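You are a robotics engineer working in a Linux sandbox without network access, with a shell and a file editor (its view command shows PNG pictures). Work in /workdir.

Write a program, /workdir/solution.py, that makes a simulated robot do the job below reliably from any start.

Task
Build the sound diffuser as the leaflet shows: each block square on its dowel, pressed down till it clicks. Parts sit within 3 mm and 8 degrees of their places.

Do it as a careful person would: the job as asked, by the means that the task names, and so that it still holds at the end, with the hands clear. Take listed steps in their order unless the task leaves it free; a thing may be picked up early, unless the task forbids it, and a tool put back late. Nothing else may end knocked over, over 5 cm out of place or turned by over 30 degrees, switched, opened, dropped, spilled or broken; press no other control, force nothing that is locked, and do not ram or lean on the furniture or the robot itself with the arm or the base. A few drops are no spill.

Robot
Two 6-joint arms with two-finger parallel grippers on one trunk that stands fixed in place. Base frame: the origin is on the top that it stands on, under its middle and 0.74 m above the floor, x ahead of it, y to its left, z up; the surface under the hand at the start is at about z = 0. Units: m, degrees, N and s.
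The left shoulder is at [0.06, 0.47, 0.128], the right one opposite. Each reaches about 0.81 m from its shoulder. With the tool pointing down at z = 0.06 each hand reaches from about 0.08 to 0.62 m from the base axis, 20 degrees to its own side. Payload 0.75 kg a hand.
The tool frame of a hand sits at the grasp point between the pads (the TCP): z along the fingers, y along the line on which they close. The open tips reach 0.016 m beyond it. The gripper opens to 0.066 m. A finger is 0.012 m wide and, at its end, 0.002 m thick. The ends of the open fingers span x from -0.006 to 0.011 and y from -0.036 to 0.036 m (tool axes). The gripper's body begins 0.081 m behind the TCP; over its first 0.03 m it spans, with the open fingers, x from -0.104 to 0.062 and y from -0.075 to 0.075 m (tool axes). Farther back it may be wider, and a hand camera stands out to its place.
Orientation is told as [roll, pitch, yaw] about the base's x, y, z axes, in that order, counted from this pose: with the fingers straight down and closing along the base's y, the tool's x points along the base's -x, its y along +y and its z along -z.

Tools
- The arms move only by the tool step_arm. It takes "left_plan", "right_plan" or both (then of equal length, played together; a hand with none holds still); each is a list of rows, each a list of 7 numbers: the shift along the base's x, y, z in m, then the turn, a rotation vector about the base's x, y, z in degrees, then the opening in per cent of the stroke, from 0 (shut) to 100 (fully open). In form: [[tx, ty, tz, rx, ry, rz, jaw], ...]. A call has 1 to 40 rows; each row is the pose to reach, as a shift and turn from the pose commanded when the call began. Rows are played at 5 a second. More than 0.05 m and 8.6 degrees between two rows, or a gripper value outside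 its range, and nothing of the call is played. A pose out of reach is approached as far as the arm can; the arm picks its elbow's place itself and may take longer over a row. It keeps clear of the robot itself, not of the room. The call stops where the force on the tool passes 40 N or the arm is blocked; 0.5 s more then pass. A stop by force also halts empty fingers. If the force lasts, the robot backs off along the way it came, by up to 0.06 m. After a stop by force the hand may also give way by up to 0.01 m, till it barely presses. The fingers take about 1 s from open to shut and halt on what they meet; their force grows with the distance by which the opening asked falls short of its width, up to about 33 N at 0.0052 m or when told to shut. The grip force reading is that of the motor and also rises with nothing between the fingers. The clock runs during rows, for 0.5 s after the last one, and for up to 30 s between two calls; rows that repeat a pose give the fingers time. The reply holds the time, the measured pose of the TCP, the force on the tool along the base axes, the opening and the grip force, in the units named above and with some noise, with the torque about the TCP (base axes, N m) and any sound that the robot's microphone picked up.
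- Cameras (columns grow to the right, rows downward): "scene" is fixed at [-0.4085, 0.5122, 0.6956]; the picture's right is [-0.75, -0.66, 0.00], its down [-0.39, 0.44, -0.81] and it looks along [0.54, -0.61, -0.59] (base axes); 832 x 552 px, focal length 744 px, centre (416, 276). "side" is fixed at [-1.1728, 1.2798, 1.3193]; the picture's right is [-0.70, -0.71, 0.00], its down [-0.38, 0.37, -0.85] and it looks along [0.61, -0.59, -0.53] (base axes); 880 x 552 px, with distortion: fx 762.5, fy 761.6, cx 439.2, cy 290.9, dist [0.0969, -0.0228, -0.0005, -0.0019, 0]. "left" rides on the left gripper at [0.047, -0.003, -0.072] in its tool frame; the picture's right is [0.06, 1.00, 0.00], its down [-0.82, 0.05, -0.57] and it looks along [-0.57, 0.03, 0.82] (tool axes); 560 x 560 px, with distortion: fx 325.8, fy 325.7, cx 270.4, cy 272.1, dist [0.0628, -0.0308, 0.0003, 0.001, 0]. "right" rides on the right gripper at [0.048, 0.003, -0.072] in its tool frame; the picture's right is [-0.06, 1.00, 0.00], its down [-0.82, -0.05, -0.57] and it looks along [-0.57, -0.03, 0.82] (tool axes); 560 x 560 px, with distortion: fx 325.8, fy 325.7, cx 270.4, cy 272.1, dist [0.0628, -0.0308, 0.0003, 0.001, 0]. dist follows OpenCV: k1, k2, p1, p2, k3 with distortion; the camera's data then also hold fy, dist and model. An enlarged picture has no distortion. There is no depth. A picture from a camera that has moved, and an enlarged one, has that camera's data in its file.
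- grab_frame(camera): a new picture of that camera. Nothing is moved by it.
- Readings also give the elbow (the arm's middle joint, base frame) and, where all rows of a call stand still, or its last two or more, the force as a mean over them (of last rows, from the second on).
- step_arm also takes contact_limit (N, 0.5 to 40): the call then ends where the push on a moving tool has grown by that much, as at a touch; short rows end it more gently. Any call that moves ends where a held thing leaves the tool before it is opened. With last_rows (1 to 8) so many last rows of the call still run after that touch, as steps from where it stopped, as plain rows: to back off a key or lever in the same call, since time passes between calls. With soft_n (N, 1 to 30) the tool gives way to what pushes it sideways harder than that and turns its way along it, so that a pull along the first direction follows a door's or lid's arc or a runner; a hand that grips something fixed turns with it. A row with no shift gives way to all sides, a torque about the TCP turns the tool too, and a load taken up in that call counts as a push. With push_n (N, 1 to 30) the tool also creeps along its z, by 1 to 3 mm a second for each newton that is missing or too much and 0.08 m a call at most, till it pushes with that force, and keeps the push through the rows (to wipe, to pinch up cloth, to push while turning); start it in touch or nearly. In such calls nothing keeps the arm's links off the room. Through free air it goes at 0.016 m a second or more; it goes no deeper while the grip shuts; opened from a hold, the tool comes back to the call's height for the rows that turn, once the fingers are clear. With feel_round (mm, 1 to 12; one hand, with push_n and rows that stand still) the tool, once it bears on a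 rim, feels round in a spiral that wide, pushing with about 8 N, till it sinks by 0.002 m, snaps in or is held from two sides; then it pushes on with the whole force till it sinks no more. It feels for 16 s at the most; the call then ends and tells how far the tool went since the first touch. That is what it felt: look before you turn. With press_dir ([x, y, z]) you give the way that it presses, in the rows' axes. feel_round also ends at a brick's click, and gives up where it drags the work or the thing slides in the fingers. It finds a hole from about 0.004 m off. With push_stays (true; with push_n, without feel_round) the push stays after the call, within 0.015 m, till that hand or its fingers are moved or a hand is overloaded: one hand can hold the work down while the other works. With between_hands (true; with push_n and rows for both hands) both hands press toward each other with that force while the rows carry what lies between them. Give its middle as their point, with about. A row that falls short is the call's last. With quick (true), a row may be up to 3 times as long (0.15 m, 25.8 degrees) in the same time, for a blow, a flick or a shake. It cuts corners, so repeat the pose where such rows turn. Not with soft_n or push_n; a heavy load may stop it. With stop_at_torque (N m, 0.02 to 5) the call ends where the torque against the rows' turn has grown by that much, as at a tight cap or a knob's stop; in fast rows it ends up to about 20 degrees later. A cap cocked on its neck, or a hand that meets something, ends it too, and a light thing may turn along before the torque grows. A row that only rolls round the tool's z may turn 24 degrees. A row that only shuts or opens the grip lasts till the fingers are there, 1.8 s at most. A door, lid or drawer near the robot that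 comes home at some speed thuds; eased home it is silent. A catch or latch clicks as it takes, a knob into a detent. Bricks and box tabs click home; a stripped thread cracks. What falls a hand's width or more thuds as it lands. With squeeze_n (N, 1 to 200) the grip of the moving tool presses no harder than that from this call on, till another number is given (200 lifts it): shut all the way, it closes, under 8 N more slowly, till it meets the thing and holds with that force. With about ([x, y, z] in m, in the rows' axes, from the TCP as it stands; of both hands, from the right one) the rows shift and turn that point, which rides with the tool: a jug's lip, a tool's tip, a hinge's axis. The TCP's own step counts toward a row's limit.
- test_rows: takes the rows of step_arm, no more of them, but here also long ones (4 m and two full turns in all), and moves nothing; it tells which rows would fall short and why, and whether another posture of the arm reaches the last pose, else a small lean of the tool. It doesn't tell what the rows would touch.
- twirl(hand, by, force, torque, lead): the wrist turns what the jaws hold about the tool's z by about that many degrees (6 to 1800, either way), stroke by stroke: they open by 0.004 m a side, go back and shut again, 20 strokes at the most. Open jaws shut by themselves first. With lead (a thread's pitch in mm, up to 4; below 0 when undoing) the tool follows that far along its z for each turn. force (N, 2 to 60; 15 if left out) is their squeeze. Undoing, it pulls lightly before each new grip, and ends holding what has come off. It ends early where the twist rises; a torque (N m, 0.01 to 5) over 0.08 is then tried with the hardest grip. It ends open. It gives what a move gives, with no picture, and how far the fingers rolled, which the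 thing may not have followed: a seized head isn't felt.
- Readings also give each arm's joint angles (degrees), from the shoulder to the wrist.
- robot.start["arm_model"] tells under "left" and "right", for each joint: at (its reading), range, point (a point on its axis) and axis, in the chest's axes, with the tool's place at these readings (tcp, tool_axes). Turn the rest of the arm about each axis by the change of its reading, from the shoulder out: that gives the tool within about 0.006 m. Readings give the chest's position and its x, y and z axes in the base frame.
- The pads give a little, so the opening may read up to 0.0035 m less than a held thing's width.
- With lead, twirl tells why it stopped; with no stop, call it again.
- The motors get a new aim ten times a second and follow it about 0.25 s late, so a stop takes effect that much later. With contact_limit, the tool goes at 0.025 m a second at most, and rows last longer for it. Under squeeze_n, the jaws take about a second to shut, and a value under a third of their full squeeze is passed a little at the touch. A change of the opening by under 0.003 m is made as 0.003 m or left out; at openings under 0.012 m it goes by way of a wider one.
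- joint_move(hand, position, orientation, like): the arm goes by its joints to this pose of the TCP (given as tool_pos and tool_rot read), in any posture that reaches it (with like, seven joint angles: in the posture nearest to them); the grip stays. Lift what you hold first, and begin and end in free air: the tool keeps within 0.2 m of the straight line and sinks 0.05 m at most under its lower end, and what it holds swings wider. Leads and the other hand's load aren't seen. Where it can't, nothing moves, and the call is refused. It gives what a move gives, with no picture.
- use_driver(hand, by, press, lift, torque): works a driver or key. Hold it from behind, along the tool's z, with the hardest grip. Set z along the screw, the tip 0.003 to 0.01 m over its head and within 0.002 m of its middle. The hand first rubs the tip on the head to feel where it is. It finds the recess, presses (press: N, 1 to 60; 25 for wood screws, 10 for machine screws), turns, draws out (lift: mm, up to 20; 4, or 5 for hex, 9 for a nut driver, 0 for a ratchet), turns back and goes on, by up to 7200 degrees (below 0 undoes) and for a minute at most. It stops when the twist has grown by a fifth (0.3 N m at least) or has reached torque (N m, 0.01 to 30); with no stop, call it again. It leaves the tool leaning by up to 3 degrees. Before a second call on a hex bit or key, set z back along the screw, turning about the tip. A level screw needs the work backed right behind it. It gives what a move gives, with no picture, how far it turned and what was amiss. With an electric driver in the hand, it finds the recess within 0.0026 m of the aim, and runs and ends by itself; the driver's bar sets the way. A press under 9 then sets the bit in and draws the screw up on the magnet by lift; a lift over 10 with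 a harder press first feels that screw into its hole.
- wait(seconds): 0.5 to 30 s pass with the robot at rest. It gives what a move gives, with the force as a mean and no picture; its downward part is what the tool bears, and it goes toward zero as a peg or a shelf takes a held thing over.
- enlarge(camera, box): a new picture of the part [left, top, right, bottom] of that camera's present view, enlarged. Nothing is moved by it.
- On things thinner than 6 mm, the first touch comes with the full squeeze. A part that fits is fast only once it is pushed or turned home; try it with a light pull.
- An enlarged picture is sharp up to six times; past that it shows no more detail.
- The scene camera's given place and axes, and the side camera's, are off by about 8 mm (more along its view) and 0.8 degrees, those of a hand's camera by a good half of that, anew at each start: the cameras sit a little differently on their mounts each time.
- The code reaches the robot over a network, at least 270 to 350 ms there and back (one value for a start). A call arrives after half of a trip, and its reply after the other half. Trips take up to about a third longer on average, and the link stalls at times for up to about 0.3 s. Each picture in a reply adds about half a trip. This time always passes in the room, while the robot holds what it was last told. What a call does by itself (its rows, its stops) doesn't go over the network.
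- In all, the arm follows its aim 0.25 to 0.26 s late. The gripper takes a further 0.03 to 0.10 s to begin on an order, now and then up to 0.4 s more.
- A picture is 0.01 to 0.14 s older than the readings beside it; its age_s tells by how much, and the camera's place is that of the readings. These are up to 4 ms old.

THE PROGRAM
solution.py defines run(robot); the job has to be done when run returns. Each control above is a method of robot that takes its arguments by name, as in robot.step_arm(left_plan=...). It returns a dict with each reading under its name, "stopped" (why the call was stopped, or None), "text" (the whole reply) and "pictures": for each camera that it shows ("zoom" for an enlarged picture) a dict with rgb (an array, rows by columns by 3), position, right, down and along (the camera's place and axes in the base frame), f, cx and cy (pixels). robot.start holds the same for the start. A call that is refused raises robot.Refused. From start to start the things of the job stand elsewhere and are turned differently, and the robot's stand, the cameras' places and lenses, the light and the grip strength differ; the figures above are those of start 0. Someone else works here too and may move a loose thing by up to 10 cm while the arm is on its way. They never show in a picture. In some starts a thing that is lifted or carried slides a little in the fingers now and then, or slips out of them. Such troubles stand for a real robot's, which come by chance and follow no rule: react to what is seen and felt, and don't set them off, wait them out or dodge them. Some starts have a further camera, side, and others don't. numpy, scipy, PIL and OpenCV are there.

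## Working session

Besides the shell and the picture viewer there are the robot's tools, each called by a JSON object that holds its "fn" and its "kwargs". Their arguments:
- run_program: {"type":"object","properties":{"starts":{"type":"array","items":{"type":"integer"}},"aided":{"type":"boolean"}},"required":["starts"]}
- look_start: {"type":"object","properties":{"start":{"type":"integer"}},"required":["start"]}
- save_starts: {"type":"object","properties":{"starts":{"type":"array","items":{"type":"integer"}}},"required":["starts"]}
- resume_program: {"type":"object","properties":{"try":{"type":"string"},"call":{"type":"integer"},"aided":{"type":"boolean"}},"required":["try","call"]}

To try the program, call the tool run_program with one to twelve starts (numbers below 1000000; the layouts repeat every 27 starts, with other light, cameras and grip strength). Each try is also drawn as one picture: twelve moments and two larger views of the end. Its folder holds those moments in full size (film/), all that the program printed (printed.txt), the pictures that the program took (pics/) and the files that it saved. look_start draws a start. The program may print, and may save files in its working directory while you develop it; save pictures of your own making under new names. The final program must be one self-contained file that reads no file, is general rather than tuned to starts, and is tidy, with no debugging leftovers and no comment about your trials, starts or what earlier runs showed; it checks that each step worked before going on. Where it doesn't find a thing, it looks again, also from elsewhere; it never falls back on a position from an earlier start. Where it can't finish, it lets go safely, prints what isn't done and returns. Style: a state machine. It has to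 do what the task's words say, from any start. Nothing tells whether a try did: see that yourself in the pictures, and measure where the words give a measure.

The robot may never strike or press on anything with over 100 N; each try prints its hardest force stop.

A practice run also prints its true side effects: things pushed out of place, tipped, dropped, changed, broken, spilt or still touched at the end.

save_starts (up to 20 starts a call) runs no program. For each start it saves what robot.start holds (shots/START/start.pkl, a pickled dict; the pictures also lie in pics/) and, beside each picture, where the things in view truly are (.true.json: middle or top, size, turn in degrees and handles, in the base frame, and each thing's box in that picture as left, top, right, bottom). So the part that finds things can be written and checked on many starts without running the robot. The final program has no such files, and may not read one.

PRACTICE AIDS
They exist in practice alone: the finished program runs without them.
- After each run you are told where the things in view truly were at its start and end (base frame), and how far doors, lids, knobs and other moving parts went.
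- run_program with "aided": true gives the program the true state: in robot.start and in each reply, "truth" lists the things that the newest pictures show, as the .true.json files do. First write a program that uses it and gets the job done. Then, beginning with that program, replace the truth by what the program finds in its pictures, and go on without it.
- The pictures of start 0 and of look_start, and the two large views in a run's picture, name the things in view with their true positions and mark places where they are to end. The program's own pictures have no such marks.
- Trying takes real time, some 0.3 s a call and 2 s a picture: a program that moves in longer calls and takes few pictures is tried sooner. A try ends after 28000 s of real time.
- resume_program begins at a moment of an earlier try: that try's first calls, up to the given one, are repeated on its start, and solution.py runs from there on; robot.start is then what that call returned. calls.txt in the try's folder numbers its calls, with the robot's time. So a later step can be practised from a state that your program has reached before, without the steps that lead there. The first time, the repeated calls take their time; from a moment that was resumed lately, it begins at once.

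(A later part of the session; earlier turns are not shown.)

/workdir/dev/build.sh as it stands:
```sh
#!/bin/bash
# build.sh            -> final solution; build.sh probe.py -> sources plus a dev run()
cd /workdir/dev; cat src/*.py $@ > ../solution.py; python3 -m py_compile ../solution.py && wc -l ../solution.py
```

```bash
cd /workdir/dev; cat src/e_plan.py
```

```text
# --------------------------------------------------------------------------------------- planning

PAD = np.array([0.0, 0.0, 0.012])       # where the fingers pinch, in the tool's frame
TAKE_GAP, LEAVE_GAP = 0.054, 0.047      # openings round a loose block and round a seated one
ROOM = 0.012                            # kept to everything on the way

Grasp = namedtuple("Grasp", "lean roll depth by_top cost")  # the lean from the block's axis, the pads' depth under its top
Hold = namedtuple("Hold", "cost pose tool slot")            # pose is the block's, turned so that the grasp fits it
Move = namedtuple("Move", "block side grasp start end")     # with no grasp, the block is slid along the table


def usual_grasps(colour):
    """By the top, shallow enough to clear the neighbours on the board; or by the body, to turn a block over."""
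    by_top = [Grasp(lean * DEG, 0, sink - 0.004 * np.cos(lean * DEG) - 0.011 * np.sin(lean * DEG), True, cost + abs(lean - 18) / 80)
              for lean in (10, 18, 26, 33, 40) for sink, cost in ((0.036, 0.0), (0.023, 0.15), (0.017, 0.7))]
    by_body = [Grasp(sign * lean * DEG, 0, LENGTH[colour] * (0.38 if lean < 90 else 0.5), False, abs(lean - 48) / 150)
               for lean in (40, 48, 56, 66, 78, 90, 132) for sign in (-1, 1)]
    return list(itertools.product(SHOULDER, by_top + by_body))


def awkward_grasps(colour):
    """To get a block out of a tight place: near its ends, and with the hand tipped sideways."""
    length, hand, block = LENGTH[colour], hand_points(TAKE_GAP), Block(colour, np.eye(4))
    grasps = [Grasp(sign * lean * DEG, roll * DEG, depth, False, 0.5 + abs(roll) / 8)
              for lean in (0, 15, 30, 45, 60, 75, 90, 105, 120, 135) for sign in (-1, 1) for roll in (0, -9, 9, -18, 18)
              for depth in (0.012, length / 2, length - 0.012)]
    return [(side, grasp) for grasp in grasps for side in SHOULDER
            if (box_distances(apply(grasp_pose(colour, grasp), hand[:, :3]), [block]) > hand[:, 3]).all()]


def grasp_pose(colour, grasp):
    """The tool in the block's frame."""
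    axes = tool_axes(0, grasp.lean, grasp.roll)
    return frame(axes, Z * (LENGTH[colour] / 2 - grasp.depth) - axes @ PAD)


def entry_height(board, slot):
    """How far above its seat a block clears the dowel and the neighbours."""
    return max([DOWEL_HEIGHT, *board.neighbours(slot).values()])


def hold_cost(world, side, tool, lift, gap, boxes):
    """How awkward a tool pose is that has to be reached from lift above; None where it can't be done."""
    postures = reach(side, tool), reach(side, shift(z=lift) @ tool)
    if postures[0] is None or postures[1] is None:
        return None
    clear = world.clearance(side, postures[0], hand_points(gap), boxes)
    if clear < 0.0015 or world.clearance(side, postures[1], hand_points(gap), []) < 0.0015:
        return None
    slack = min((postures - JOINT_LOW).min(), (JOINT_HIGH - postures).min())
    twist = 0.08 * abs(postures[0][3]) + 0.04 * abs(postures[0][5])
    failed = sum(distance(pose, tool) < 0.02 and angle(pose, tool) < 13 * DEG for pose in world.mishaps[side])
    return max(0, 1 - clear / 0.01) ** 2 + 0.4 * max(0, 1 - slack / (12 * DEG)) + twist + 1.5 * failed


def holds(world, colour, pose, grasps, boxes, slot=None):
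    """The ways to hold a block at this pose, by (arm, grasp)."""
    lift, gap = (0.04, TAKE_GAP) if slot is None else (entry_height(world.board, slot) + 0.008, LEAVE_GAP)
    quarters, found = [pose @ frame(rz(k * np.pi / 2)) for k in range(4)], {}
    for side, grasp in grasps:
        if grasp.by_top and abs(pose[2, 2]) < 0.7 or not grasp.by_top and slot is not None:
            continue
        relative = grasp_pose(colour, grasp)
        for turned in quarters:
            tool = turned @ relative
            if tool[2, 2] < 0.05 and abs(tool[2, 1]) < 0.72:
                cost = hold_cost(world, side, tool, lift, gap, boxes)
                if cost is not None:
                    keep_cheaper(found, (side, grasp), Hold(cost + grasp.cost / 2, turned, tool, slot))
    return found


def keep_cheaper(table, key, hold):
    if key not in table or hold.cost < table[key].cost:
        table[key] = hold


def discomfort(world, block):
    """For each cell, by how much it is too cramped for a block, and by how much it is out of the arms' easy reach."""
    taken = np.uint8(world.heights > 0)
    for box in world.boxes(block):
        GRID.fill(taken, box.corners(), 1)
    room = cv2.distanceTransform(1 - taken, cv2.DIST_L2, 5) * GRID.cell
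    places = GRID.points()
    arm_length = np.min([np.linalg.norm(places[..., :2] - shoulder[:2], axis=2) for shoulder in SHOULDER.values()], axis=0)
    return np.maximum(0.08 - room, 0), np.maximum([0.08 - places[..., 0], 0.2 - arm_length, arm_length - 0.58], 0).sum(0)


def spots(world, block, count, clear_of=None):
    """Free places on the table, as (cost, place): roomy ones on the block's way to the board come first."""
    (cramped, remote), places = discomfort(world, block), GRID.points()
    cost = 15 * cramped + sum(np.linalg.norm(places[..., :2] - pose[:2, 3], axis=2) for pose in (block.pose, world.board.pose))
    cost[(cramped > 0.038) | (remote > 0)] = 99
    if clear_of is not None:
        cost[np.linalg.norm(places[..., :2] - clear_of.pose[:2, 3], axis=2) < 0.18] = 99
    found = []
    while len(found) < count and cost.min() < 99:
        row, column = np.unravel_index(cost.argmin(), cost.shape)
        found.append((cost[row, column], places[row, column]))
        cv2.circle(cost, (int(column), int(row)), int(0.045 / GRID.cell), 99, -1)
    return found


def rests(world, block, count, lying_too, clear_of=None):
    """Poses in which a block can be left on the table, as (cost, pose)."""
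    postures = [(yaw, False) for yaw in (0, 30, 60)] + [(yaw, True) for yaw in range(0, 360, 60) if lying_too]
    rested = [(cost, resting(block.colour, place, yaw * DEG, lying))
              for cost, place in spots(world, block, count, clear_of) for yaw, lying in postures]
    boxes = world.boxes(block)
    return [(cost, other.pose) for cost, other in rested if world.has_room(other, boxes)]


def plan_move(world, block, side_in_use, thorough, clear_of=None):
    """The first move of the shortest chain that ends with the block on a dowel, or well clear of something; or None."""
    colour, board, boxes = block.colour, world.board, world.obstacles(block)
    grasps, onward, stops = usual_grasps(colour), {}, None
    starts = holds(world, colour, block.pose, grasps, boxes)
    if thorough:
        awkward = holds(world, colour, block.pose, awkward_grasps(colour), boxes)
        starts.update(sorted(awkward.items(), key=lambda item: item[1].cost)[:4])
        grasps += [key for key in starts if key not in grasps]
    if not starts:
        return None
    if clear_of is None:
        covered = [slot for other in world.blocks if other is not block for slot in world.covered_slots(other)]
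        goals = [(board.pose @ seat_pose(colour, slot), slot) for slot in board.open_slots(colour) if slot not in covered]
    else:
        goals = [(pose, None) for _, pose in rests(world, block, 6, True, clear_of)]
    for pose, slot in goals:
        for key, hold in holds(world, colour, pose, grasps, boxes, slot).items():
            keep_cheaper(onward, key, hold)
    for _ in range(5 if thorough else 2):
        choices = [(starts[key].cost + onward[key].cost + 0.15 * (key[0] != side_in_use), key) for key in starts if key in onward]
        if choices:
            key = min(choices)[1]
            return Move(block, *key, starts[key], onward[key])
        if stops is None:
            stops = [(cost, holds(world, colour, pose, grasps, boxes))
                     for cost, pose in rests(world, block, 20 if thorough else 7, thorough)]
        before = dict(onward)
        for cost, ways in stops:
            rest = min([ways[key].cost + before[key].cost for key in ways if key in before], default=None)
            for key, hold in ways.items() if rest is not None else ():
                keep_cheaper(onward, key, hold._replace(cost=2 + cost + rest + hold.cost))
    return None


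def fingertip(tool):
    """The lowest point of the shut fingers when the tool is turned like this, in the tool's frame."""
    return shift(FINGER[0 if tool[2, 0] > 0 else 2, 0], 0, TIP)


def touches(world, point, sides, boxes):
    """The ways to put a shut hand's fingertips on a point, as (cost, arm, tool pose), best first."""
    found = []
    for side, yaw, lean, roll in itertools.product(sides, range(0, 360, 30), (-40, -25, -10, 10, 25, 40), (0, -22, 22)):
        axes = tool_axes(yaw * DEG, lean * DEG, roll * DEG)
        tool = frame(axes, point) @ inverse(fingertip(axes))
        cost = hold_cost(world, side, tool, 0.04, 0, boxes)
        if cost is not None:
            found.append((cost + (abs(lean) + abs(roll)) / 100, side, tool))
    return sorted(found, key=lambda touch: touch[0])


def plan_slide(world, block):
    """A move that slides a low, level block toward the open with the fingertips on its top, or None."""
    boxes, body = world.obstacles(block), apply(block.pose, LATTICE * block.half)
    top = body[body[:, 2] > body[:, 2].max() - 0.004]
    if len(top) < 25 or top[0, 2] > 0.055:
        return None
    least = np.minimum(world.room(body, boxes) - 0.001, 0.008)
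    badness, slides = sum(discomfort(world, block)), []
    for yaw in np.concatenate([np.arange(24) * 15 * DEG, [heading(way * block.pose[:3, k]) for way in (-1, 1) for k in range(3)]]):
        steps = np.arange(0.015, 0.2, 0.015)[:, None] * rz(yaw)[:, 0]
        steps = list(itertools.takewhile(lambda step: (world.room(body + step, boxes) > least).all(), steps))
        slides += [(15 * badness[GRID.index(top + step)].mean() + np.linalg.norm(step), step) for step in steps[2:]]
    ways = touches(world, top.mean(0), SHOULDER, boxes)[:60]
    for _, step in sorted(slides, key=lambda slide: slide[0]):
        for cost, side, tool in ways:
            if all(hold_cost(world, side, shift(*step * share) @ tool, 0.04, 0, boxes) is not None for share in (1, 0.5, 0.25, 0.75)):
                return Move(block, side, None, Hold(cost, block.pose, tool, None),
                            Hold(0, shift(*step) @ block.pose, shift(*step) @ tool, None))
    return None


def plans(world, blocks, side_in_use):
    """Moves that clear the board or get one of these blocks on, or None, from the plainest to the last resort."""
    yield from (plan_move(world, fallen, side_in_use, True, world.board) for fallen in world.blocks if world.covered_slots(fallen))
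    yield from (plan_slide(world, block) for block in blocks[:1] if block.failures % 4 == 3)
    yield from (plan_move(world, block, side_in_use, thorough) for thorough in (False, True) for block in blocks)
    crowding = sorted(itertools.product(world.blocks, blocks), key=lambda pair: distance(pair[0].pose, pair[1].pose))
    yield from (plan_move(world, other, side_in_use, True, block)
                for other, block in crowding if 0 < distance(other.pose, block.pose) < 0.13)
    yield from (plan_slide(world, block) for block in blocks)


def waypoints(side, start, goal):
    """Postures to go by: above and behind either end, and with the arm tucked in, where the wrist can turn."""
    found = []
    for q in (start, goal):
        pose, inward = forward(side, q), rz(q[0]) @ -X
        found += [reach(side, shift(*(inward * drawn + Z * rise)) @ pose)
                  for rise in (0.03, 0.06, 0.1, 0.15, 0.21) for drawn in (0, 0.04, 0.1, -0.04)]
        found += [reach(side, shift(z=rise) @ pose @ shift(z=-0.07)) for rise in (0.01, 0.06)]
        found += [np.array([turn, *np.multiply(tuck, DEG), q[5]])
                  for turn in (q[0], 0.75 * q[0], (start[0] + goal[0]) / 2, -30 * DEG * OUTWARD[side])
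                  for tuck in ((-15, 105, 0, 85), (-3, 85, 0, 70))]
        found += list(np.clip(q + np.random.default_rng(0).normal((0, -10, -10, 0, 0, 0), 14, (16, 6)) * DEG, JOINT_LOW, JOINT_HIGH))
    return [q for q in found if q is not None]


def find_way(world, side, start, goal, points, boxes):
    """The shortest path by waypoints that keeps clear of everything; it may be as tight as its ends near them."""
    ends = []
    for q in (start, goal):
        clear = world.clearances(side, q, points, boxes)
        ends.append((forward(side, q), np.minimum(clear, max(clear.min(), 0.002)) - 0.002))

    def free(q):
        tool = forward(side, q)
        needed = np.minimum(*(least + 0.1 * distance(tool, end) for end, least in ends))
        return (world.clearances(side, q, points, boxes) > np.minimum(needed, ROOM)).all()

    @functools.lru_cache(maxsize=None)
    def free_leg(a, b):
        count = 2 * len(swing(side, nodes[a], nodes[b]))
        coarse_first = sorted(range(1, count), key=lambda k: -(k & -k))
        return all(free(nodes[a] + (nodes[b] - nodes[a]) * k / count) for k in coarse_first)

    nodes = [start, goal]
    if not free_leg(0, 1):
        nodes += [q for q in waypoints(side, start, goal) if free(q)]
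    costs = np.array([[effort(a, b) + 0.1 for b in nodes] for a in nodes])
    while True:
        lengths, before = dijkstra(costs, indices=1, return_predecessors=True)
        if np.isinf(lengths[0]):
            raise NoWay(f"no free way for the {side} arm")
        legs = [(0, before[0])]
        while legs[-1][1] != 1:
            legs.append((legs[-1][1], before[legs[-1][1]]))
        blocked = next((leg for leg in legs if not free_leg(*leg)), None)
        if blocked is None:
            return [q for a, b in legs for q in [*swing(side, nodes[a], nodes[b]), nodes[b]]]
        costs[blocked] = costs[blocked[::-1]] = np.inf


def vantages(world, arm, target, distances, leans=(-10, 5, 20), rolls=(0,)):
    """Postures from which the arm's camera sees a point."""
    points, boxes, found = hand_points(arm.gap), world.obstacles(), []
    for yaw, lean, roll, away in itertools.product(range(0, 360, 30), leans, rolls, distances):
        q = reach(arm.side, arm.looking(target, away, tool_axes(yaw * DEG, lean * DEG, roll * DEG)), 3 * DEG)
        if q is not None and world.clearance(arm.side, q, points, boxes) > 0.025:
            found.append(q)
    return found


def effort(start, goal):
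    return float(np.linalg.norm((goal - start) * [2, 1.5, 1, 1, 1, 0.5]))
```

```bash
cd /workdir/dev; sed -n 1,270p src/f_job.py
```

```text
# ---------------------------------------------------------------------------------------- the job

SURVEY = ((0.10, 0.03), (0.13, 0.22), (0.30, 0.26), (0.30, 0.46), (0.52, 0.46), (0.57, 0.29), (0.48, 0.08))  # x, y outward
IN_HAND = np.array([0.8 * DEG, 2 * DEG, 0.8 * DEG, 0.002, 0.001, 0.002])        # how far a held block may be off
AIMS = [radius * np.array([np.cos(2.4 * k), np.sin(2.4 * k)])                   # for the hole, in a widening spiral
        for k, radius in enumerate(0.0007 * np.sqrt(np.maximum(np.arange(16) - 1, 0)))]
PUSHES = (0, 18, 24, 30, 35)                                                    # N
SLIDING = 5                                                                     # N on a block that is slid
SIGHTINGS = 8                                                                   # of the board, to calibrate an arm
PATIENCE = 48                                                                   # steps and troubles spent on one block


def percent(gap):
    return 100 * gap / STROKE


class Job:
    """The state machine: each state is a method that returns the next one."""

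    def __init__(self, robot):
        self.robot = robot
        self.arms = {side: Arm(robot, side) for side in SHOULDER}
        self.arm = self.arms["left"]
        self.world = World()
        self.surveyed = False
        self.views = []         # of the survey or the search under way
        self.move = None        # the move under way
        self.held = None        # the pose of its block in the tool's frame, while that is in the fingers
        self.place = None       # where a trouble came up that hasn't been looked into yet
        self.tries = 0          # since the last block went home

    def run(self):
        faults = (Trouble, self.robot.Refused, np.linalg.LinAlgError)
        state = self.begin
        while state is not None and self.tries < PATIENCE + 8:
            try:
                state = state()
            except faults as trouble:
                print(f"{state.__name__}: {trouble}")
                self.tries += 1
                state = self.recover
        if self.held is not None:
            with contextlib.suppress(*faults):
                self.abandon()
        left = [f"{len(self.world.board.open_slots(colour))} {colour}" for colour in LENGTH if self.world.board.open_slots(colour)]
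        print(f"Not done: {', '.join(left)} blocks are still to be fitted." if left else "All blocks are pressed home.")

    # -------------------------------------------------------------------------------------- moving

    def tool_points(self):
        """The hand and what it holds, as rows of point and margin."""
        points = hand_points(self.arm.gap)
        if self.held is None:
            return points
        return np.vstack([points, np.pad(apply(self.held, LATTICE * self.move.block.half), ((0, 0), (0, 1)))])

    def obstacles(self):
        return self.world.obstacles(None if self.held is None else self.move.block)

    def height(self):
        """Of the lowest point of the hand and what it holds."""
        return apply(self.arm.pose, self.tool_points()[:, :3])[:, 2].min()

    def posture(self, tool):
        """Joint angles for a tool pose that the move under way needs."""
        arm, world = self.arm, self.world
        q = reach(arm.side, tool, -5 * DEG)
        if q is None or world.clearance(arm.side, q, hand_points(arm.gap), world.obstacles(self.move.block)) < -0.002:
            raise Trouble(f"the {arm.side} hand can't get to where the {self.move.block.colour} block needs it")
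        return q

    def travel(self, goal):
        self.arm.follow(find_way(self.world, self.arm.side, self.arm.q, goal, self.tool_points(), self.obstacles()))

    def rise(self):
        """Goes straight up till everything on the table is below, as far as the arm reaches and has room."""
        arm, points = self.arm, self.tool_points()
        least = np.minimum(self.world.clearances(arm.side, arm.q, points, []), 0.002) - 0.004

        def possible(q):
            return q[2] > JOINT_LOW[2] - 6 * DEG and q[4] > 4 * DEG and (self.world.clearances(arm.side, q, points, []) > least).all()

        path = straight(arm.side, arm.pose, shift(z=max(0.15 - self.height(), 0)) @ arm.pose, 0.012)
        arm.follow([arm.q, *itertools.takewhile(possible, path)])
        arm.resync()

    def parking(self, side):
        return solve(side, frame(tool_axes(0), (0.3, 0.44 * OUTWARD[side], 0.24)))

    def use(self, side):
        """Makes this the arm at work, with the other one out of the way."""
        if side != self.arm.side:
            self.travel(self.parking(self.arm.side))
            self.arm = self.arms[side]

    def tool_for(self, block_pose):
        return block_pose @ inverse(self.held)

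    def over_seat(self, height, aside=(0, 0)):
        """The tool pose that has the held block this far above its seat."""
        board, end = self.world.board.pose, self.move.end
        quarter = round(heading(board[:3, :3].T @ end.pose[:3, 0]) / (np.pi / 2))
        return self.tool_for(board @ seat_pose(self.move.block.colour, end.slot) @ frame(rz(quarter * np.pi / 2), (*aside, height)))

    def foot(self):
        return self.held @ shift(z=-self.move.block.half[2])

    def foot_offset(self):
        """Where the held block's hole is, from the foot of its dowel."""
        return (inverse(self.world.board.pose @ slot_pose(self.move.end.slot)) @ self.arm.pose @ self.foot())[:3, 3]

    def feel_way(self, level, aside, tolerance):
        """Lowers the block lightly past a level at which it may catch, aiming anew till it gets by."""
        arm, drift = self.arm, np.zeros(2)
        for aim in aside + AIMS:
            arm.line(self.over_seat(level + 0.003, aim - drift), 0.008)
            self.sight()
            arm.settle(self.over_seat(level + 0.002, aim - drift), tolerance, self.foot(), 3)
            arm.line(self.over_seat(level - 0.009, aim - drift), 0.003)
            offset = self.foot_offset()
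            if offset[2] < level - 0.0045:
                return
            drift = np.clip(drift + 0.4 * (offset[:2] - aim), -0.002, 0.002)
        raise Trouble(f"the {self.move.block.colour} block doesn't go down")

    def touch(self, tool, tip):
        """Shuts the fingers and sets their tips down at this pose."""
        self.arm.grip(SHUT)
        self.travel(self.posture(shift(z=0.03) @ tool))
        self.arm.settle(shift(z=0.018) @ tool, 0.0015, tip, 3)
        self.arm.line(tool, 0.003)

    def bear_down(self, tool, point):
        """Presses harder step by step, till there is a click."""
        for first, force in zip(PUSHES, PUSHES[1:]):
            if not self.arm.clicked:
                self.arm.push(tool, point, force, first)

    def note_seated(self):
        self.world.seat(self.move.block, self.move.end.slot)
        self.tries = 0

    def let_go(self, gap):
        """Opens the fingers and lifts them off the block."""
        self.arm.grip(percent(gap))
        self.held = None
        self.arm.line(shift(z=self.move.grasp.depth + 0.024) @ self.arm.pose, 0.012)

    def abandon(self):
        """Lowers the held block till it rests on something, and leaves it there."""
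        arm = self.arm
        arm.play(straight(arm.side, arm.pose, shift(z=-self.height()) @ arm.pose, 0.005), contact_limit=8)
        self.let_go(TAKE_GAP)

    # ------------------------------------------------------------------------------------- looking

    def look(self):
        view = self.arm.view(self.world.tone)
        self.world.tone = view.table
        return view

    def look_from(self, postures):
        """A view from the first of these postures that the arm gets to; None if there is none."""
        for q in postures[:5]:
            with contextlib.suppress(NoWay):
                self.travel(q)
                return self.look()
        return None

    def look_at(self, target, distances, unlike=(), leans=(-10, 5, 20)):
        """A view of a point from a handy place, away from where the given views were taken."""
        def cost(q):
            eye = forward(self.arm.side, q) @ self.arm.mount
            return effort(self.arm.q, q) - 25 * min([0.15, *(distance(eye, view.pose) for view in unlike)])

        return self.look_from(sorted(vantages(self.world, self.arm, target, distances, leans), key=cost))

    def collect(self, targets, distances=(0.27, 0.32)):
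        """Adds a view of each of these points to the views."""
        for target in targets:
            view = self.look_at(np.array(target), distances, self.views[-4:])
            self.views += [view] if view else []

    def sweep(self):
        """Views of the table's half on the side of the arm at work."""
        self.collect([(x, y * OUTWARD[self.arm.side], 0.02) for x, y in SURVEY])

    def find_board(self, radius, turn):
        """Looks for the board this far round its last pose; returns the view that shows it, or None."""
        board, tried = self.world.board, []
        for aside in (0 * X, -0.08 * X, 0.08 * X, 0.12 * Y, -0.12 * Y):
            view = self.look_at(board.pose[:3, 3] + aside, (0.36,), tried, leans=(5, 20, 35))
            if view:
                tried.append(view)
                fit = board.search(view, radius, turn, self.world.blocks)
                if fit.support > 0.6 and fit.count > 90:
                    board.pose = fit.pose
                    return view
        return None

    def check_board(self, view):
        """Corrects the board's pose by a view; tells whether the view showed it where it was expected."""
        fit = self.world.board.refit(view, self.world.blocks)
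        if fit.support > 0.5 and fit.count > 20:
            self.world.board.pose = fit.pose
        return self.world.board.pose is fit.pose

    def relocate(self, view, block):
        """Corrects a loose block's pose, and which end has the hole, by a close view."""
        others = self.world.boxes(block)
        fit = max((fit_block(view, block, spread(0.7, 5, 4, 2), radii, others) for radii in ((8, 4, 2), (24, 12, 6, 3, 2))),
                  key=lambda fit: fit.support)
        if fit.support < 0.55 or fit.count < 12:
            raise Trouble(f"the {block.colour} block isn't where it was")
        block.pose, block.hole = fit.pose, min(block.hole, 2)
        block.add_evidence(2 * hole_evidence(view, block, others))

    def check_grip(self):
        if not self.arm.holds():
            raise Trouble(f"the {self.move.block.colour} block has left the fingers")

    def check_hold(self, *other_guesses):
        """Measures how the block sits in the fingers; returns the view, or None if that doesn't show it."""
        self.check_grip()
        view, block = self.look(), self.move.block
        others = self.world.boxes(block)

        def fit_from(pose, radii):
            return fit_block(view, Block(block.colour, pose), IN_HAND, radii, others, held=True)

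        best = max((fit_from(view.tool @ held, (6, 3, 2)) for held in (self.held, *other_guesses)), key=lambda fit: fit.support)
        if best.support < 0.7:
            for turn, slide in itertools.product((0, -6, 6, -14, 14, -26, 26), (0, 0.004, 0.009, 0.015, 0.021, -0.004)):
                slipped = shift(z=-slide) @ view.tool @ frame(ry(turn * DEG), PAD) @ shift(*-PAD) @ self.held
                fit = fit_from(slipped, (12, 6, 3, 2))
                best = fit if fit.support > best.support + 0.08 else best
        if best.support > 0.5:
            self.held = inverse(view.tool) @ best.pose
        block.pose = view.tool @ self.held
        return view if best.support > 0.5 else None

    def sight(self):
        """Measures the held block and the board in one picture."""
        view = self.check_hold()
        if view is None:
            raise Trouble(f"can't see how the {self.move.block.colour} block sits in the fingers")
        if not self.check_board(view):
            raise Trouble("the board isn't where it was")
        self.posture(self.over_seat(0.004))

    # ---------------------------------------------------------------------------- states: the start

    def begin(self):
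        for self.arm in self.arms.values():
            self.arm.resync()
            self.travel(self.parking(self.arm.side))
        return self.study

    def study(self):
        """Each arm finds the board, calibrates itself on it, and looks over its half of the table."""
        world = self.world = World()
        sightings, self.views = [], []
        for side in sorted(self.arms, key=lambda side: side != self.arm.side):
            self.use(side)
            view = self.find_board(0.2, np.pi / 2)
            postures = vantages(world, self.arm, world.board.pose[:3, 3], (0.25, 0.32, 0.4), (-5, 10, 25, 40), (-25, 0, 25))
            tried, wanted = [], len(sightings) + SIGHTINGS
            while view and len(tried) < 2 * SIGHTINGS:
                tried.append(self.arm.q)
                self.views.append(view)
```

```bash
cd /workdir/dev; sed -n 271,530p src/f_job.py; cat e7.py; cat fall.py t33.py
```

```text
                fit = world.board.search(view, 0.06, 10 * DEG)
                if fit.support > 0.6 and fit.count > 60:
                    sightings.append((view, inverse(view.pose) @ fit.pose))
                    misfits = calibrate(self.arms, world.board, sightings)
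                if len(sightings) == wanted:
                    break
                postures.sort(key=lambda q: 0.3 * effort(self.arm.q, q) - min(effort(q, old) for old in tried))
                view = self.look_from(postures)
            if len(sightings) < wanted or np.sort(misfits)[-3] > 12:
                raise Trouble(f"the {side} arm's views of the board are too few or don't agree")
            self.sweep()
        return self.survey

    def survey(self):
        """Finds the blocks in those views and maps everything else."""
        world = self.world
        for view in self.views:
            self.arms[view.side].locate(view)
        world.find_blocks(self.views)
        world.carve(self.views)
        self.surveyed, self.views = True, []
        self.place = world.board.pose[:3, 3] if world.missing() else None
        return self.choose

    # ------------------------------------------------------------------------- states: one move

    def choose(self):
        """Takes up the leaflet's first step that isn't done, with the block that is easiest to get."""
        world = self.world
        colours = [colour for colour in LENGTH if world.board.open_slots(colour)]
        if not colours or self.tries >= PATIENCE:
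            return self.finish
        self.tries += 1
        if self.place is not None:
            return self.search
        blocks = [block for block in world.blocks if block.colour == colours[0]]
        blocks.sort(key=lambda block: (block.failures, block.pose[2, 2] < 0.9, distance(block.pose, self.arm.pose)))
        self.move = next(filter(None, plans(world, blocks, self.arm.side)), None)
        if self.move is None:
            raise Trouble(f"no way to take a {colours[0]} block" if blocks else f"no {colours[0]} block in sight")
        return self.approach if self.move.block.hole >= 1 or abs(self.move.block.pose[2, 2]) > 0.7 else self.peek

    def peek(self):
        """Looks at an end of a lying block, to learn which one has the hole."""
        block = self.move.block
        self.use(self.move.side)

        def cost(q):
            eye = forward(self.arm.side, q) @ self.arm.mount
            end, size = nearer_end(eye, block)
            sight_line = np.linspace(apply(block.pose, Z * end * block.half[2]), eye[:3, 3], 20)
            screened = box_distances(sight_line, self.world.boxes(block)).min() < 0.008
            return effort(self.arm.q, q) - 300 * min(size, 0.03) + 20 * screened

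        view = self.look_from(sorted(vantages(self.world, self.arm, block.pose[:3, 3], (0.18, 0.24), (10, 22, 34)), key=cost))
        block.hole = max(block.hole, 1)
        if view:
            self.relocate(view, block)
            block.hole = max(block.hole, 1)
        return self.choose

    def approach(self):
        """Looks at the block from just short of the grasp; after a failure, from elsewhere."""
        world, (block, side, grasp, start, _) = self.world, self.move
        self.use(side)
        self.arm.resync()
        self.arm.jaw = percent(TAKE_GAP)
        stands = [reach(side, shift(z=up) @ start.tool @ shift(z=-back)) for up in (0.015, 0.035, 0.06) for back in (0.065, 0.045)]
        stands = [q for q in stands if q is not None and world.clearance(side, q, hand_points(TAKE_GAP), world.obstacles()) > 0.006]
        view = self.look_from(stands if block.failures % 3 < 2 else []) or self.look_at(block.pose[:3, 3], (0.16, 0.2, 0.26))
        if view is None:
            raise Trouble(f"no view of the {block.colour} block")
        before = block.pose
        self.relocate(view, block)
        if world.forget([view]):
            raise Trouble("a block has been moved")
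        if distance(block.pose, before) > 0.008 or angle(block.pose, before) > 10 * DEG:
            return self.choose
        motion = block.pose @ inverse(before)
        self.move = self.move._replace(start=start._replace(pose=motion @ start.pose, tool=motion @ start.tool))
        return self.take if grasp else self.slide

    def slide(self):
        """Draws a block that can't be taken where it is toward the open, with the fingertips on its top."""
        arm, (block, _, _, start, end) = self.arm, self.move
        tip = fingertip(start.tool)
        self.touch(start.tool, tip)
        arm.rub(start.tool, shift(z=-0.004) @ start.tool, tip, SLIDING)
        lower = shift(z=((arm.pose - start.tool) @ tip)[2, 3] - 0.003)
        arm.rub(lower @ start.tool, lower @ end.tool, tip, SLIDING)
        self.world.mishaps[arm.side].append(start.tool)
        arm.line(shift(z=0.04) @ arm.pose, 0.012)
        self.rise()
        arm.grip(percent(TAKE_GAP))
        block.pose, block.failures, self.place = end.pose, 0, end.pose[:3, 3]
        return self.search

    def take(self):
        arm, (block, _, grasp, start, end) = self.arm, self.move
        self.travel(self.posture(shift(z=0.038) @ start.tool))
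        arm.line(start.tool, 0.012)
        if arm.settle(start.tool, 0.0013, tries=3) > 0.004:
            raise Trouble("something is in the fingers' way")
        arm.grip(SHUT)
        if not arm.holds():
            raise Trouble(f"missed the {block.colour} block")
        as_it_lay = inverse(arm.pose) @ start.pose
        square = frame(tool_axes(0, grasp.lean).T, as_it_lay[:3, 3] * [1, 0, 1])
        self.held = frame(ry(difference(as_it_lay, square)[1]) @ square[:3, :3], square[:3, 3])
        arm.clicked = False
        arm.line(shift(z=0.035) @ start.tool, 0.012)
        if self.world.covered_slots(block):
            self.rise()
        self.check_hold(as_it_lay)
        return self.set_down if end.slot is None else self.line_up

    def set_down(self):
        """Rests the block on the table, the way that the next grasp needs."""
        arm, block, end = self.arm, self.move.block, self.move.end
        self.travel(self.posture(shift(z=0.025) @ self.tool_for(end.pose)))
        self.check_hold()
        tool = self.tool_for(end.pose)
        self.posture(tool)
        arm.line(shift(z=0.005) @ tool, 0.01)
        arm.line(shift(z=-0.0015) @ tool, 0.003)
        self.check_grip()
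        block.pose = frame(end.pose[:3, :3], (*(arm.pose @ self.held)[:2, 3], end.pose[2, 3]))
        self.let_go(TAKE_GAP + 0.006)
        return self.choose

    def line_up(self):
        """Brings the block over its dowel."""
        self.travel(self.posture(self.over_seat(entry_height(self.world.board, self.move.end.slot) + 0.012)))
        self.sight()
        return self.enter

    def enter(self):
        """Lowers the block in between its neighbours, past the top of each and shying away from them."""
        around = self.world.board.neighbours(self.move.end.slot)
        for level in sorted(set(around.values()), reverse=True):
            crowd = np.array([(0, 0), *(way for way, height in around.items() if height >= level)])
            self.feel_way(level, -0.0015 * (crowd.max(0) + crowd.min(0)), 0.001)
        return self.insert

    def insert(self):
        """Gets the dowel into the hole."""
        self.arm.clicked = False
        self.feel_way(DOWEL_HEIGHT, np.zeros(2), 0.0007)
        return self.press

    def press(self):
        self.bear_down(self.over_seat(0), self.foot())
        return self.release

    def release(self):
        """Lets go of a block that is on its dowel: lifted now, it might take the board along."""
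        self.move.block.pose = self.arm.pose @ self.held
        if self.arm.clicked:
            self.note_seated()
        self.held = None
        self.arm.follow([self.arm.q])
        self.let_go(LEAVE_GAP)
        return self.choose if self.arm.clicked else self.tamp

    def tamp(self):
        """Presses a block that hasn't clicked yet with the shut fingertips."""
        arm, world, block, slot = self.arm, self.world, self.move.block, self.move.end.slot
        top = apply(world.board.pose @ slot_pose(slot), Z * LENGTH[block.colour])
        ways = touches(world, top, [arm.side], world.obstacles(block))
        if not ways:
            raise Trouble(f"no way to press on the {block.colour} block")
        tool = ways[0][2]
        tip = fingertip(tool)
        self.touch(tool, tip)
        self.bear_down(tool, tip)
        home = arm.clicked or abs((arm.pose @ tip)[2, 3] - top[2]) < 0.0015
        if home:
            self.note_seated()
        arm.line(shift(z=0.04) @ tool, 0.012)
        arm.grip(percent(TAKE_GAP))
        if not home:
            raise Trouble(f"the {block.colour} block doesn't click")
        return self.choose

    # ---------------------------------------------------------------------------- states: troubles

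    def recover(self):
        """Notes what went wrong and gets the hand clear."""
        arm, world, move = self.arm, self.world, self.move
        if self.held is not None and arm.clicked and move.end.slot is not None:
            return self.release
        self.place = arm.pose[:3, 3]
        if move:
            move.block.failures += 1
            world.mishaps[move.side].append((move.start if self.held is None else move.end).tool)
            self.place = move.block.pose[:3, 3] if self.held is None else self.place
        if self.held is not None and not arm.holds():
            world.blocks.remove(move.block)
            self.held = None
        if self.held is None:
            arm.grip(max(arm.jaw, percent(LEAVE_GAP)))
        self.rise()
        if not self.surveyed:
            return self.begin if self.tries < 6 else self.finish
        return self.choose if self.held is None else self.put_back

    def put_back(self):
        """Rests the held block on the table, on whichever face is easiest."""
        arm, world, (block, _, _, start, _) = self.arm, self.world, self.move
        self.check_hold()
        boxes, ends = world.obstacles(block), []
        for cost, place in [(0, start.pose[:3, 3]), *spots(world, block, 8)]:
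            for yaw, lying in itertools.product(np.arange(0, 360, 30) * DEG, (False, True)):
                rested = resting(block.colour, place, yaw, lying)
                for quarter in range(4 if lying else 1) if world.has_room(rested, boxes) else ():
                    pose = rested.pose @ frame(rz(quarter * np.pi / 2))
                    awkward = hold_cost(world, arm.side, self.tool_for(pose), 0.04, TAKE_GAP, boxes)
                    if awkward is not None:
                        ends.append(Hold(cost + awkward + lying, pose, self.tool_for(pose), None))
        if not ends:
            raise Trouble(f"no room to put the {block.colour} block down")
        self.move = self.move._replace(end=min(ends, key=lambda end: end.cost))
        return self.set_down

    def search(self):
        """Looks round the place of the trouble, and then all over the table, till everything is accounted for."""
        world, suspect = self.world, self.move and self.move.block
        place, self.place, self.views, self.move = (*self.place[:2], 0.03), None, [], None
        view = self.find_board(0.11, 30 * DEG)
        if view:
            self.check_board(view)
        self.collect([place] * 4, (0.24, 0.3))
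        world.forget(self.views, suspect)
        for side in (None, *sorted(self.arms, key=lambda side: side != self.arm.side)):
            if side:
                self.use(side)
                self.sweep()
                world.forget(self.views)
            world.find_blocks(self.views)
            world.find_fallen(self.views)
            if not world.missing():
                break
        self.views = []
        return self.choose

    def finish(self):
        self.move = None
        self.travel(self.parking(self.arm.side))
        return None


def run(robot):
    Job(robot).run()


# dev: lets blocks fall over the board, and leaves one block unpressed
_lu=Job.line_up;_pr=Job.press;_S={'n':0,'rng':None,'done':set()}
def _line_up(self):
    if _S['rng'] is None:
        r=_S['rng']=np.random.default_rng(int(abs(self.world.board.pose[0,3])*1e7))
        _S['drops']={int(4*k+r.integers(4)) for k in range(5)}|{int(r.integers(8,20))};_S['skip']={int(r.integers(20)),int(r.integers(20))}
    n=len(self.world.board.seated);r=_S['rng']
    if n in _S['drops'] and n not in _S['done']:
        _S['done'].add(n)
        goal=self.posture(self.over_seat(entry_height(self.world.board,self.move.end.slot)+0.012))
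        path=find_way(self.world,self.arm.side,self.arm.q,goal,self.tool_points(),self.obstacles())
        over=[k for k,q in enumerate(path) if (abs((inverse(self.world.board.pose)@forward(self.arm.side,q)@self.held)[:2,3])<SLAB[:2]).all()]
        k=over[r.integers(len(over))]
        self.arm.follow(path[:k+1]);_log('DROP',n,self.move.block.colour,self.move.end.slot,(inverse(self.world.board.pose)@self.arm.pose@self.held)[:3,3]*1e3)
        self.arm.grip(80);self.arm.grip(80);raise Trouble('dev drop')
    return _lu(self)
def _press2(self):
    n=len(self.world.board.seated)
    if n in _S['skip'] and not self.arm.clicked:
        _S['skip'].discard(n);_log('SKIP PRESS');return self.release
    return _pr(self)
_line_up.__name__='line_up';_press2.__name__='press';Job.line_up=_line_up;Job.press=_press2
from lib import *
def loadfall(name):
    d=pickle.load(open(glob.glob(f'/workdir/falls/024_start{name}*.pkl')[0] if not name.startswith('/') else name,'rb'))
    w=World.__new__(World);w.board=Board(d['board']);w.blocks=[];w.tone=TABLE_TONE;w.mishaps={s:[] for s in SHOULDER}
    for s,c in d['seated'].items(): w.board.seated[s]=Box(c,seat_pose(c,s),Block(c,np.eye(4)).half)
    for c,p,h in d['blocks']:
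        b=Block(c,p);b.hole=h;w.blocks.append(b)
    w.chart(d['heights']);views=[]
    for v in d['views']:
        pic=dict(rgb=cv2.imdecode(v['jpg'],1),f=v['focal'][0],fy=v['focal'][1],cx=v['centre'][0]+.5,cy=v['centre'][1]+.5,dist=v['dist'])
        V=View(pic,v['side'],v['reading'],v['gap'],v['table']);V.place(v['tool'],inverse(v['tool'])@v['pose']);views.append(V)
    w.mounts=d['mounts']
    return w,views
def bl(b): return f'{b.colour} {np.round(b.pose[:3,3]*1e3).astype(int)} z{np.round(b.pose[:3,2],2)} h{b.hole:.1f}'
from fall import *
import lib
adm=World.admit
def admit(w,found,views):
    global F;F=sorted(found,key=lambda p:-p[0]);adm(w,found,views)
World.admit=admit
cf=World.confirm;M=[]
def confirm(w,b,v,*a):
    m=cf(w,b,v,*a)
    if not a: M.append((m,b))
    return m
World.confirm=confirm
ims=[]
for name in sys.argv[1:]:
    w,views=loadfall(name);n=len(w.blocks);t=time.process_time();miss=w.missing()
    w.find_blocks(views);k=len(w.blocks);M.clear();w.find_fallen(views)
    M.sort(key=lambda p:-p[0])
    print(name,miss,[bl(b) for b in w.blocks[n:k]],[bl(b) for b in w.blocks[k:]],f'{time.process_time()-t:.1f}s',[f'{m:.2f} {np.round(b.pose[:3,3]*1e3).astype(int)}' for m,b in M[:4]],flush=True)
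    b=w.blocks[-1] if len(w.blocks)>n else M[0][1]
    for v in sorted(views,key=lambda v:-showing(v,b,w.boxes(b))[0]/distance(v.pose,b.pose))[:2]:
        u=np.clip(v.project(b.pose[:3,3]).astype(int),70,490)*2;im=draw(v,[b],sc=2,gamma=.8)[u[1]-140:u[1]+140,u[0]-140:u[0]+140].copy();cv2.putText(im,name,(5,15),0,.5,(255,255,255),1);ims.append(im)
sheet(ims,6)
```

```bash
cd /workdir/dev; cat lib.py ed.py; ls ../falls | wc -l; ./build.sh trace.py e7.py; time python3 t33.py 27_0174 30_0130 30_0196 33_0119 33_0263 34_0129 34_0198 37_0152 39_0109 41_0113 41_0199 44_0116
```

```text
import glob,pickle,sys,time,os
for _f in sorted(glob.glob('/workdir/dev/src/*.py')): exec(compile(open(_f).read(),_f,'exec'))
np.set_printoptions(precision=2,suppress=True,linewidth=170)
U=np.array([57.3]*3+[1000]*3)
def draw(v,boxes=(),dowels=(),sc=1,text='',gamma=1):
    im=cv2.resize(v.rgb,None,fx=sc,fy=sc,interpolation=cv2.INTER_CUBIC).clip(0,255)
    im=(255*(im/255)**gamma).astype('u1')
    rows=[box_edges(v,b) for b in boxes]+([g[1] for g in dowel_edges(v,dowels)] if len(dowels) else [])
    for E in rows:
        for u in v.project(E[:,:3]):
            if abs(u).max()<5000: cv2.circle(im,tuple(int(x) for x in ((u+.5)*sc-.5)*16),14,(255,0,255),-1,cv2.LINE_AA,4)
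    cs,_=cv2.findContours(v.fingers.astype('u1'),0,1);cv2.drawContours(im,[(c*sc).astype('i4') for c in cs],-1,(0,120,255))
    cv2.putText(im,text,(5,im.shape[0]-8),0,.6,(255,255,255),2)
    return im
def sheet(ims,n=3,f='/workdir/m.png'):
    ims=list(ims)
    while len(ims)%n: ims.append(ims[0]*0)
    cv2.imwrite(f,np.vstack([np.hstack(ims[i:i+n]) for i in range(0,len(ims),n)])[...,::-1])
def sub(f,*pairs):
    p=f if f.startswith('/') else '/workdir/dev/src/'+f;s=open(p).read()
    for a,b in zip(pairs[::2],pairs[1::2]):
        assert s.count(a)==1,(f,a,s.count(a));s=s.replace(a,b)
    open(p,'w').write(s)
def between(f,a,b,new):
    p='/workdir/dev/src/'+f;s=open(p).read();assert s.count(a)==1,(a,s.count(a));i=s.index(a);j=s.index(b,i+len(a)) if b else len(s)
    open(p,'w').write(s[:i]+new+s[j:])
73
1896 ../solution.py
27_0174 ['cream'] [] ['cream [358  13  48] z[-0.38  0.07  0.92] h4.4'] 2.1s ['0.92 [358  13  48]', '0.89 [358  13  48]', '0.89 [358  13  48]', '0.50 [656  64 147]']
30_0130 ['cream'] [] ['cream [353  24  43] z[ 0.82 -0.58  0.03] h0.2'] 2.2s ['0.69 [353  24  43]', '0.69 [353  24  43]', '0.59 [354  23  45]', '0.59 [354  19  51]']
30_0196 ['cream'] [] ['cream [352  19  47] z[-0.2  -0.29  0.94] h2.4'] 1.9s ['0.97 [352  19  47]', '0.97 [352  19  47]', '0.97 [352  19  47]', '0.49 [356  25  39]']
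33_0119 ['cream'] [] ['cream [288 -51  51] z[-1.    0.02 -0.01] h0.7'] 2.4s ['0.85 [288 -51  51]', '0.85 [288 -51  51]', '0.83 [289 -51  51]', '0.83 [288 -51  51]']
33_0263 ['cream'] [] [] 1.8s ['0.42 [290 -72  41]', '0.39 [286 -71  42]', '0.29 [288 -73  41]', '0.28 [291 -71  36]']
34_0129 ['cream'] [] [] 2.6s ['0.57 [340 104  49]', '0.57 [340 104  49]', '0.56 [340 104  49]', '0.55 [339 104  50]']
34_0198 ['cream'] [] [] 2.4s ['0.33 [546 220 149]', '0.30 [623 593  31]', '0.19 [615 585  27]', '0.19 [636 628  22]']
37_0152 ['cream'] [] [] 2.0s ['0.67 [225  58  37]', '0.65 [225  58  37]', '0.55 [229  59  41]', '0.30 [229  60  25]']
39_0109 ['cream'] [] [] 2.0s ['0.58 [630 107 153]', '0.57 [627 103 153]', '0.48 [634 102 149]', '0.45 [636  98 148]']
41_0113 ['cream'] [] [] 2.0s ['0.61 [315 -13  43]', '0.61 [316 -13  43]', '0.40 [323 -12  41]', '0.34 [321 -19  44]']
41_0199 ['cream'] [] ['cream [308 -18  49] z[ 0.93 -0.04 -0.36] h0.0'] 2.3s ['0.67 [308 -18  49]', '0.66 [315 -15  48]', '0.57 [308 -18  49]', '0.55 [311 -16  50]']
44_0116 ['cream'] [] [] 1.9s ['0.08 [-31 -52 150]', '0.07 [-16 -49 151]', '0.06 [ 27 -40 124]', '0.06 [-13 -50 149]']
real	0m30.405s
user	0m29.026s
sys	0m0.920s
```

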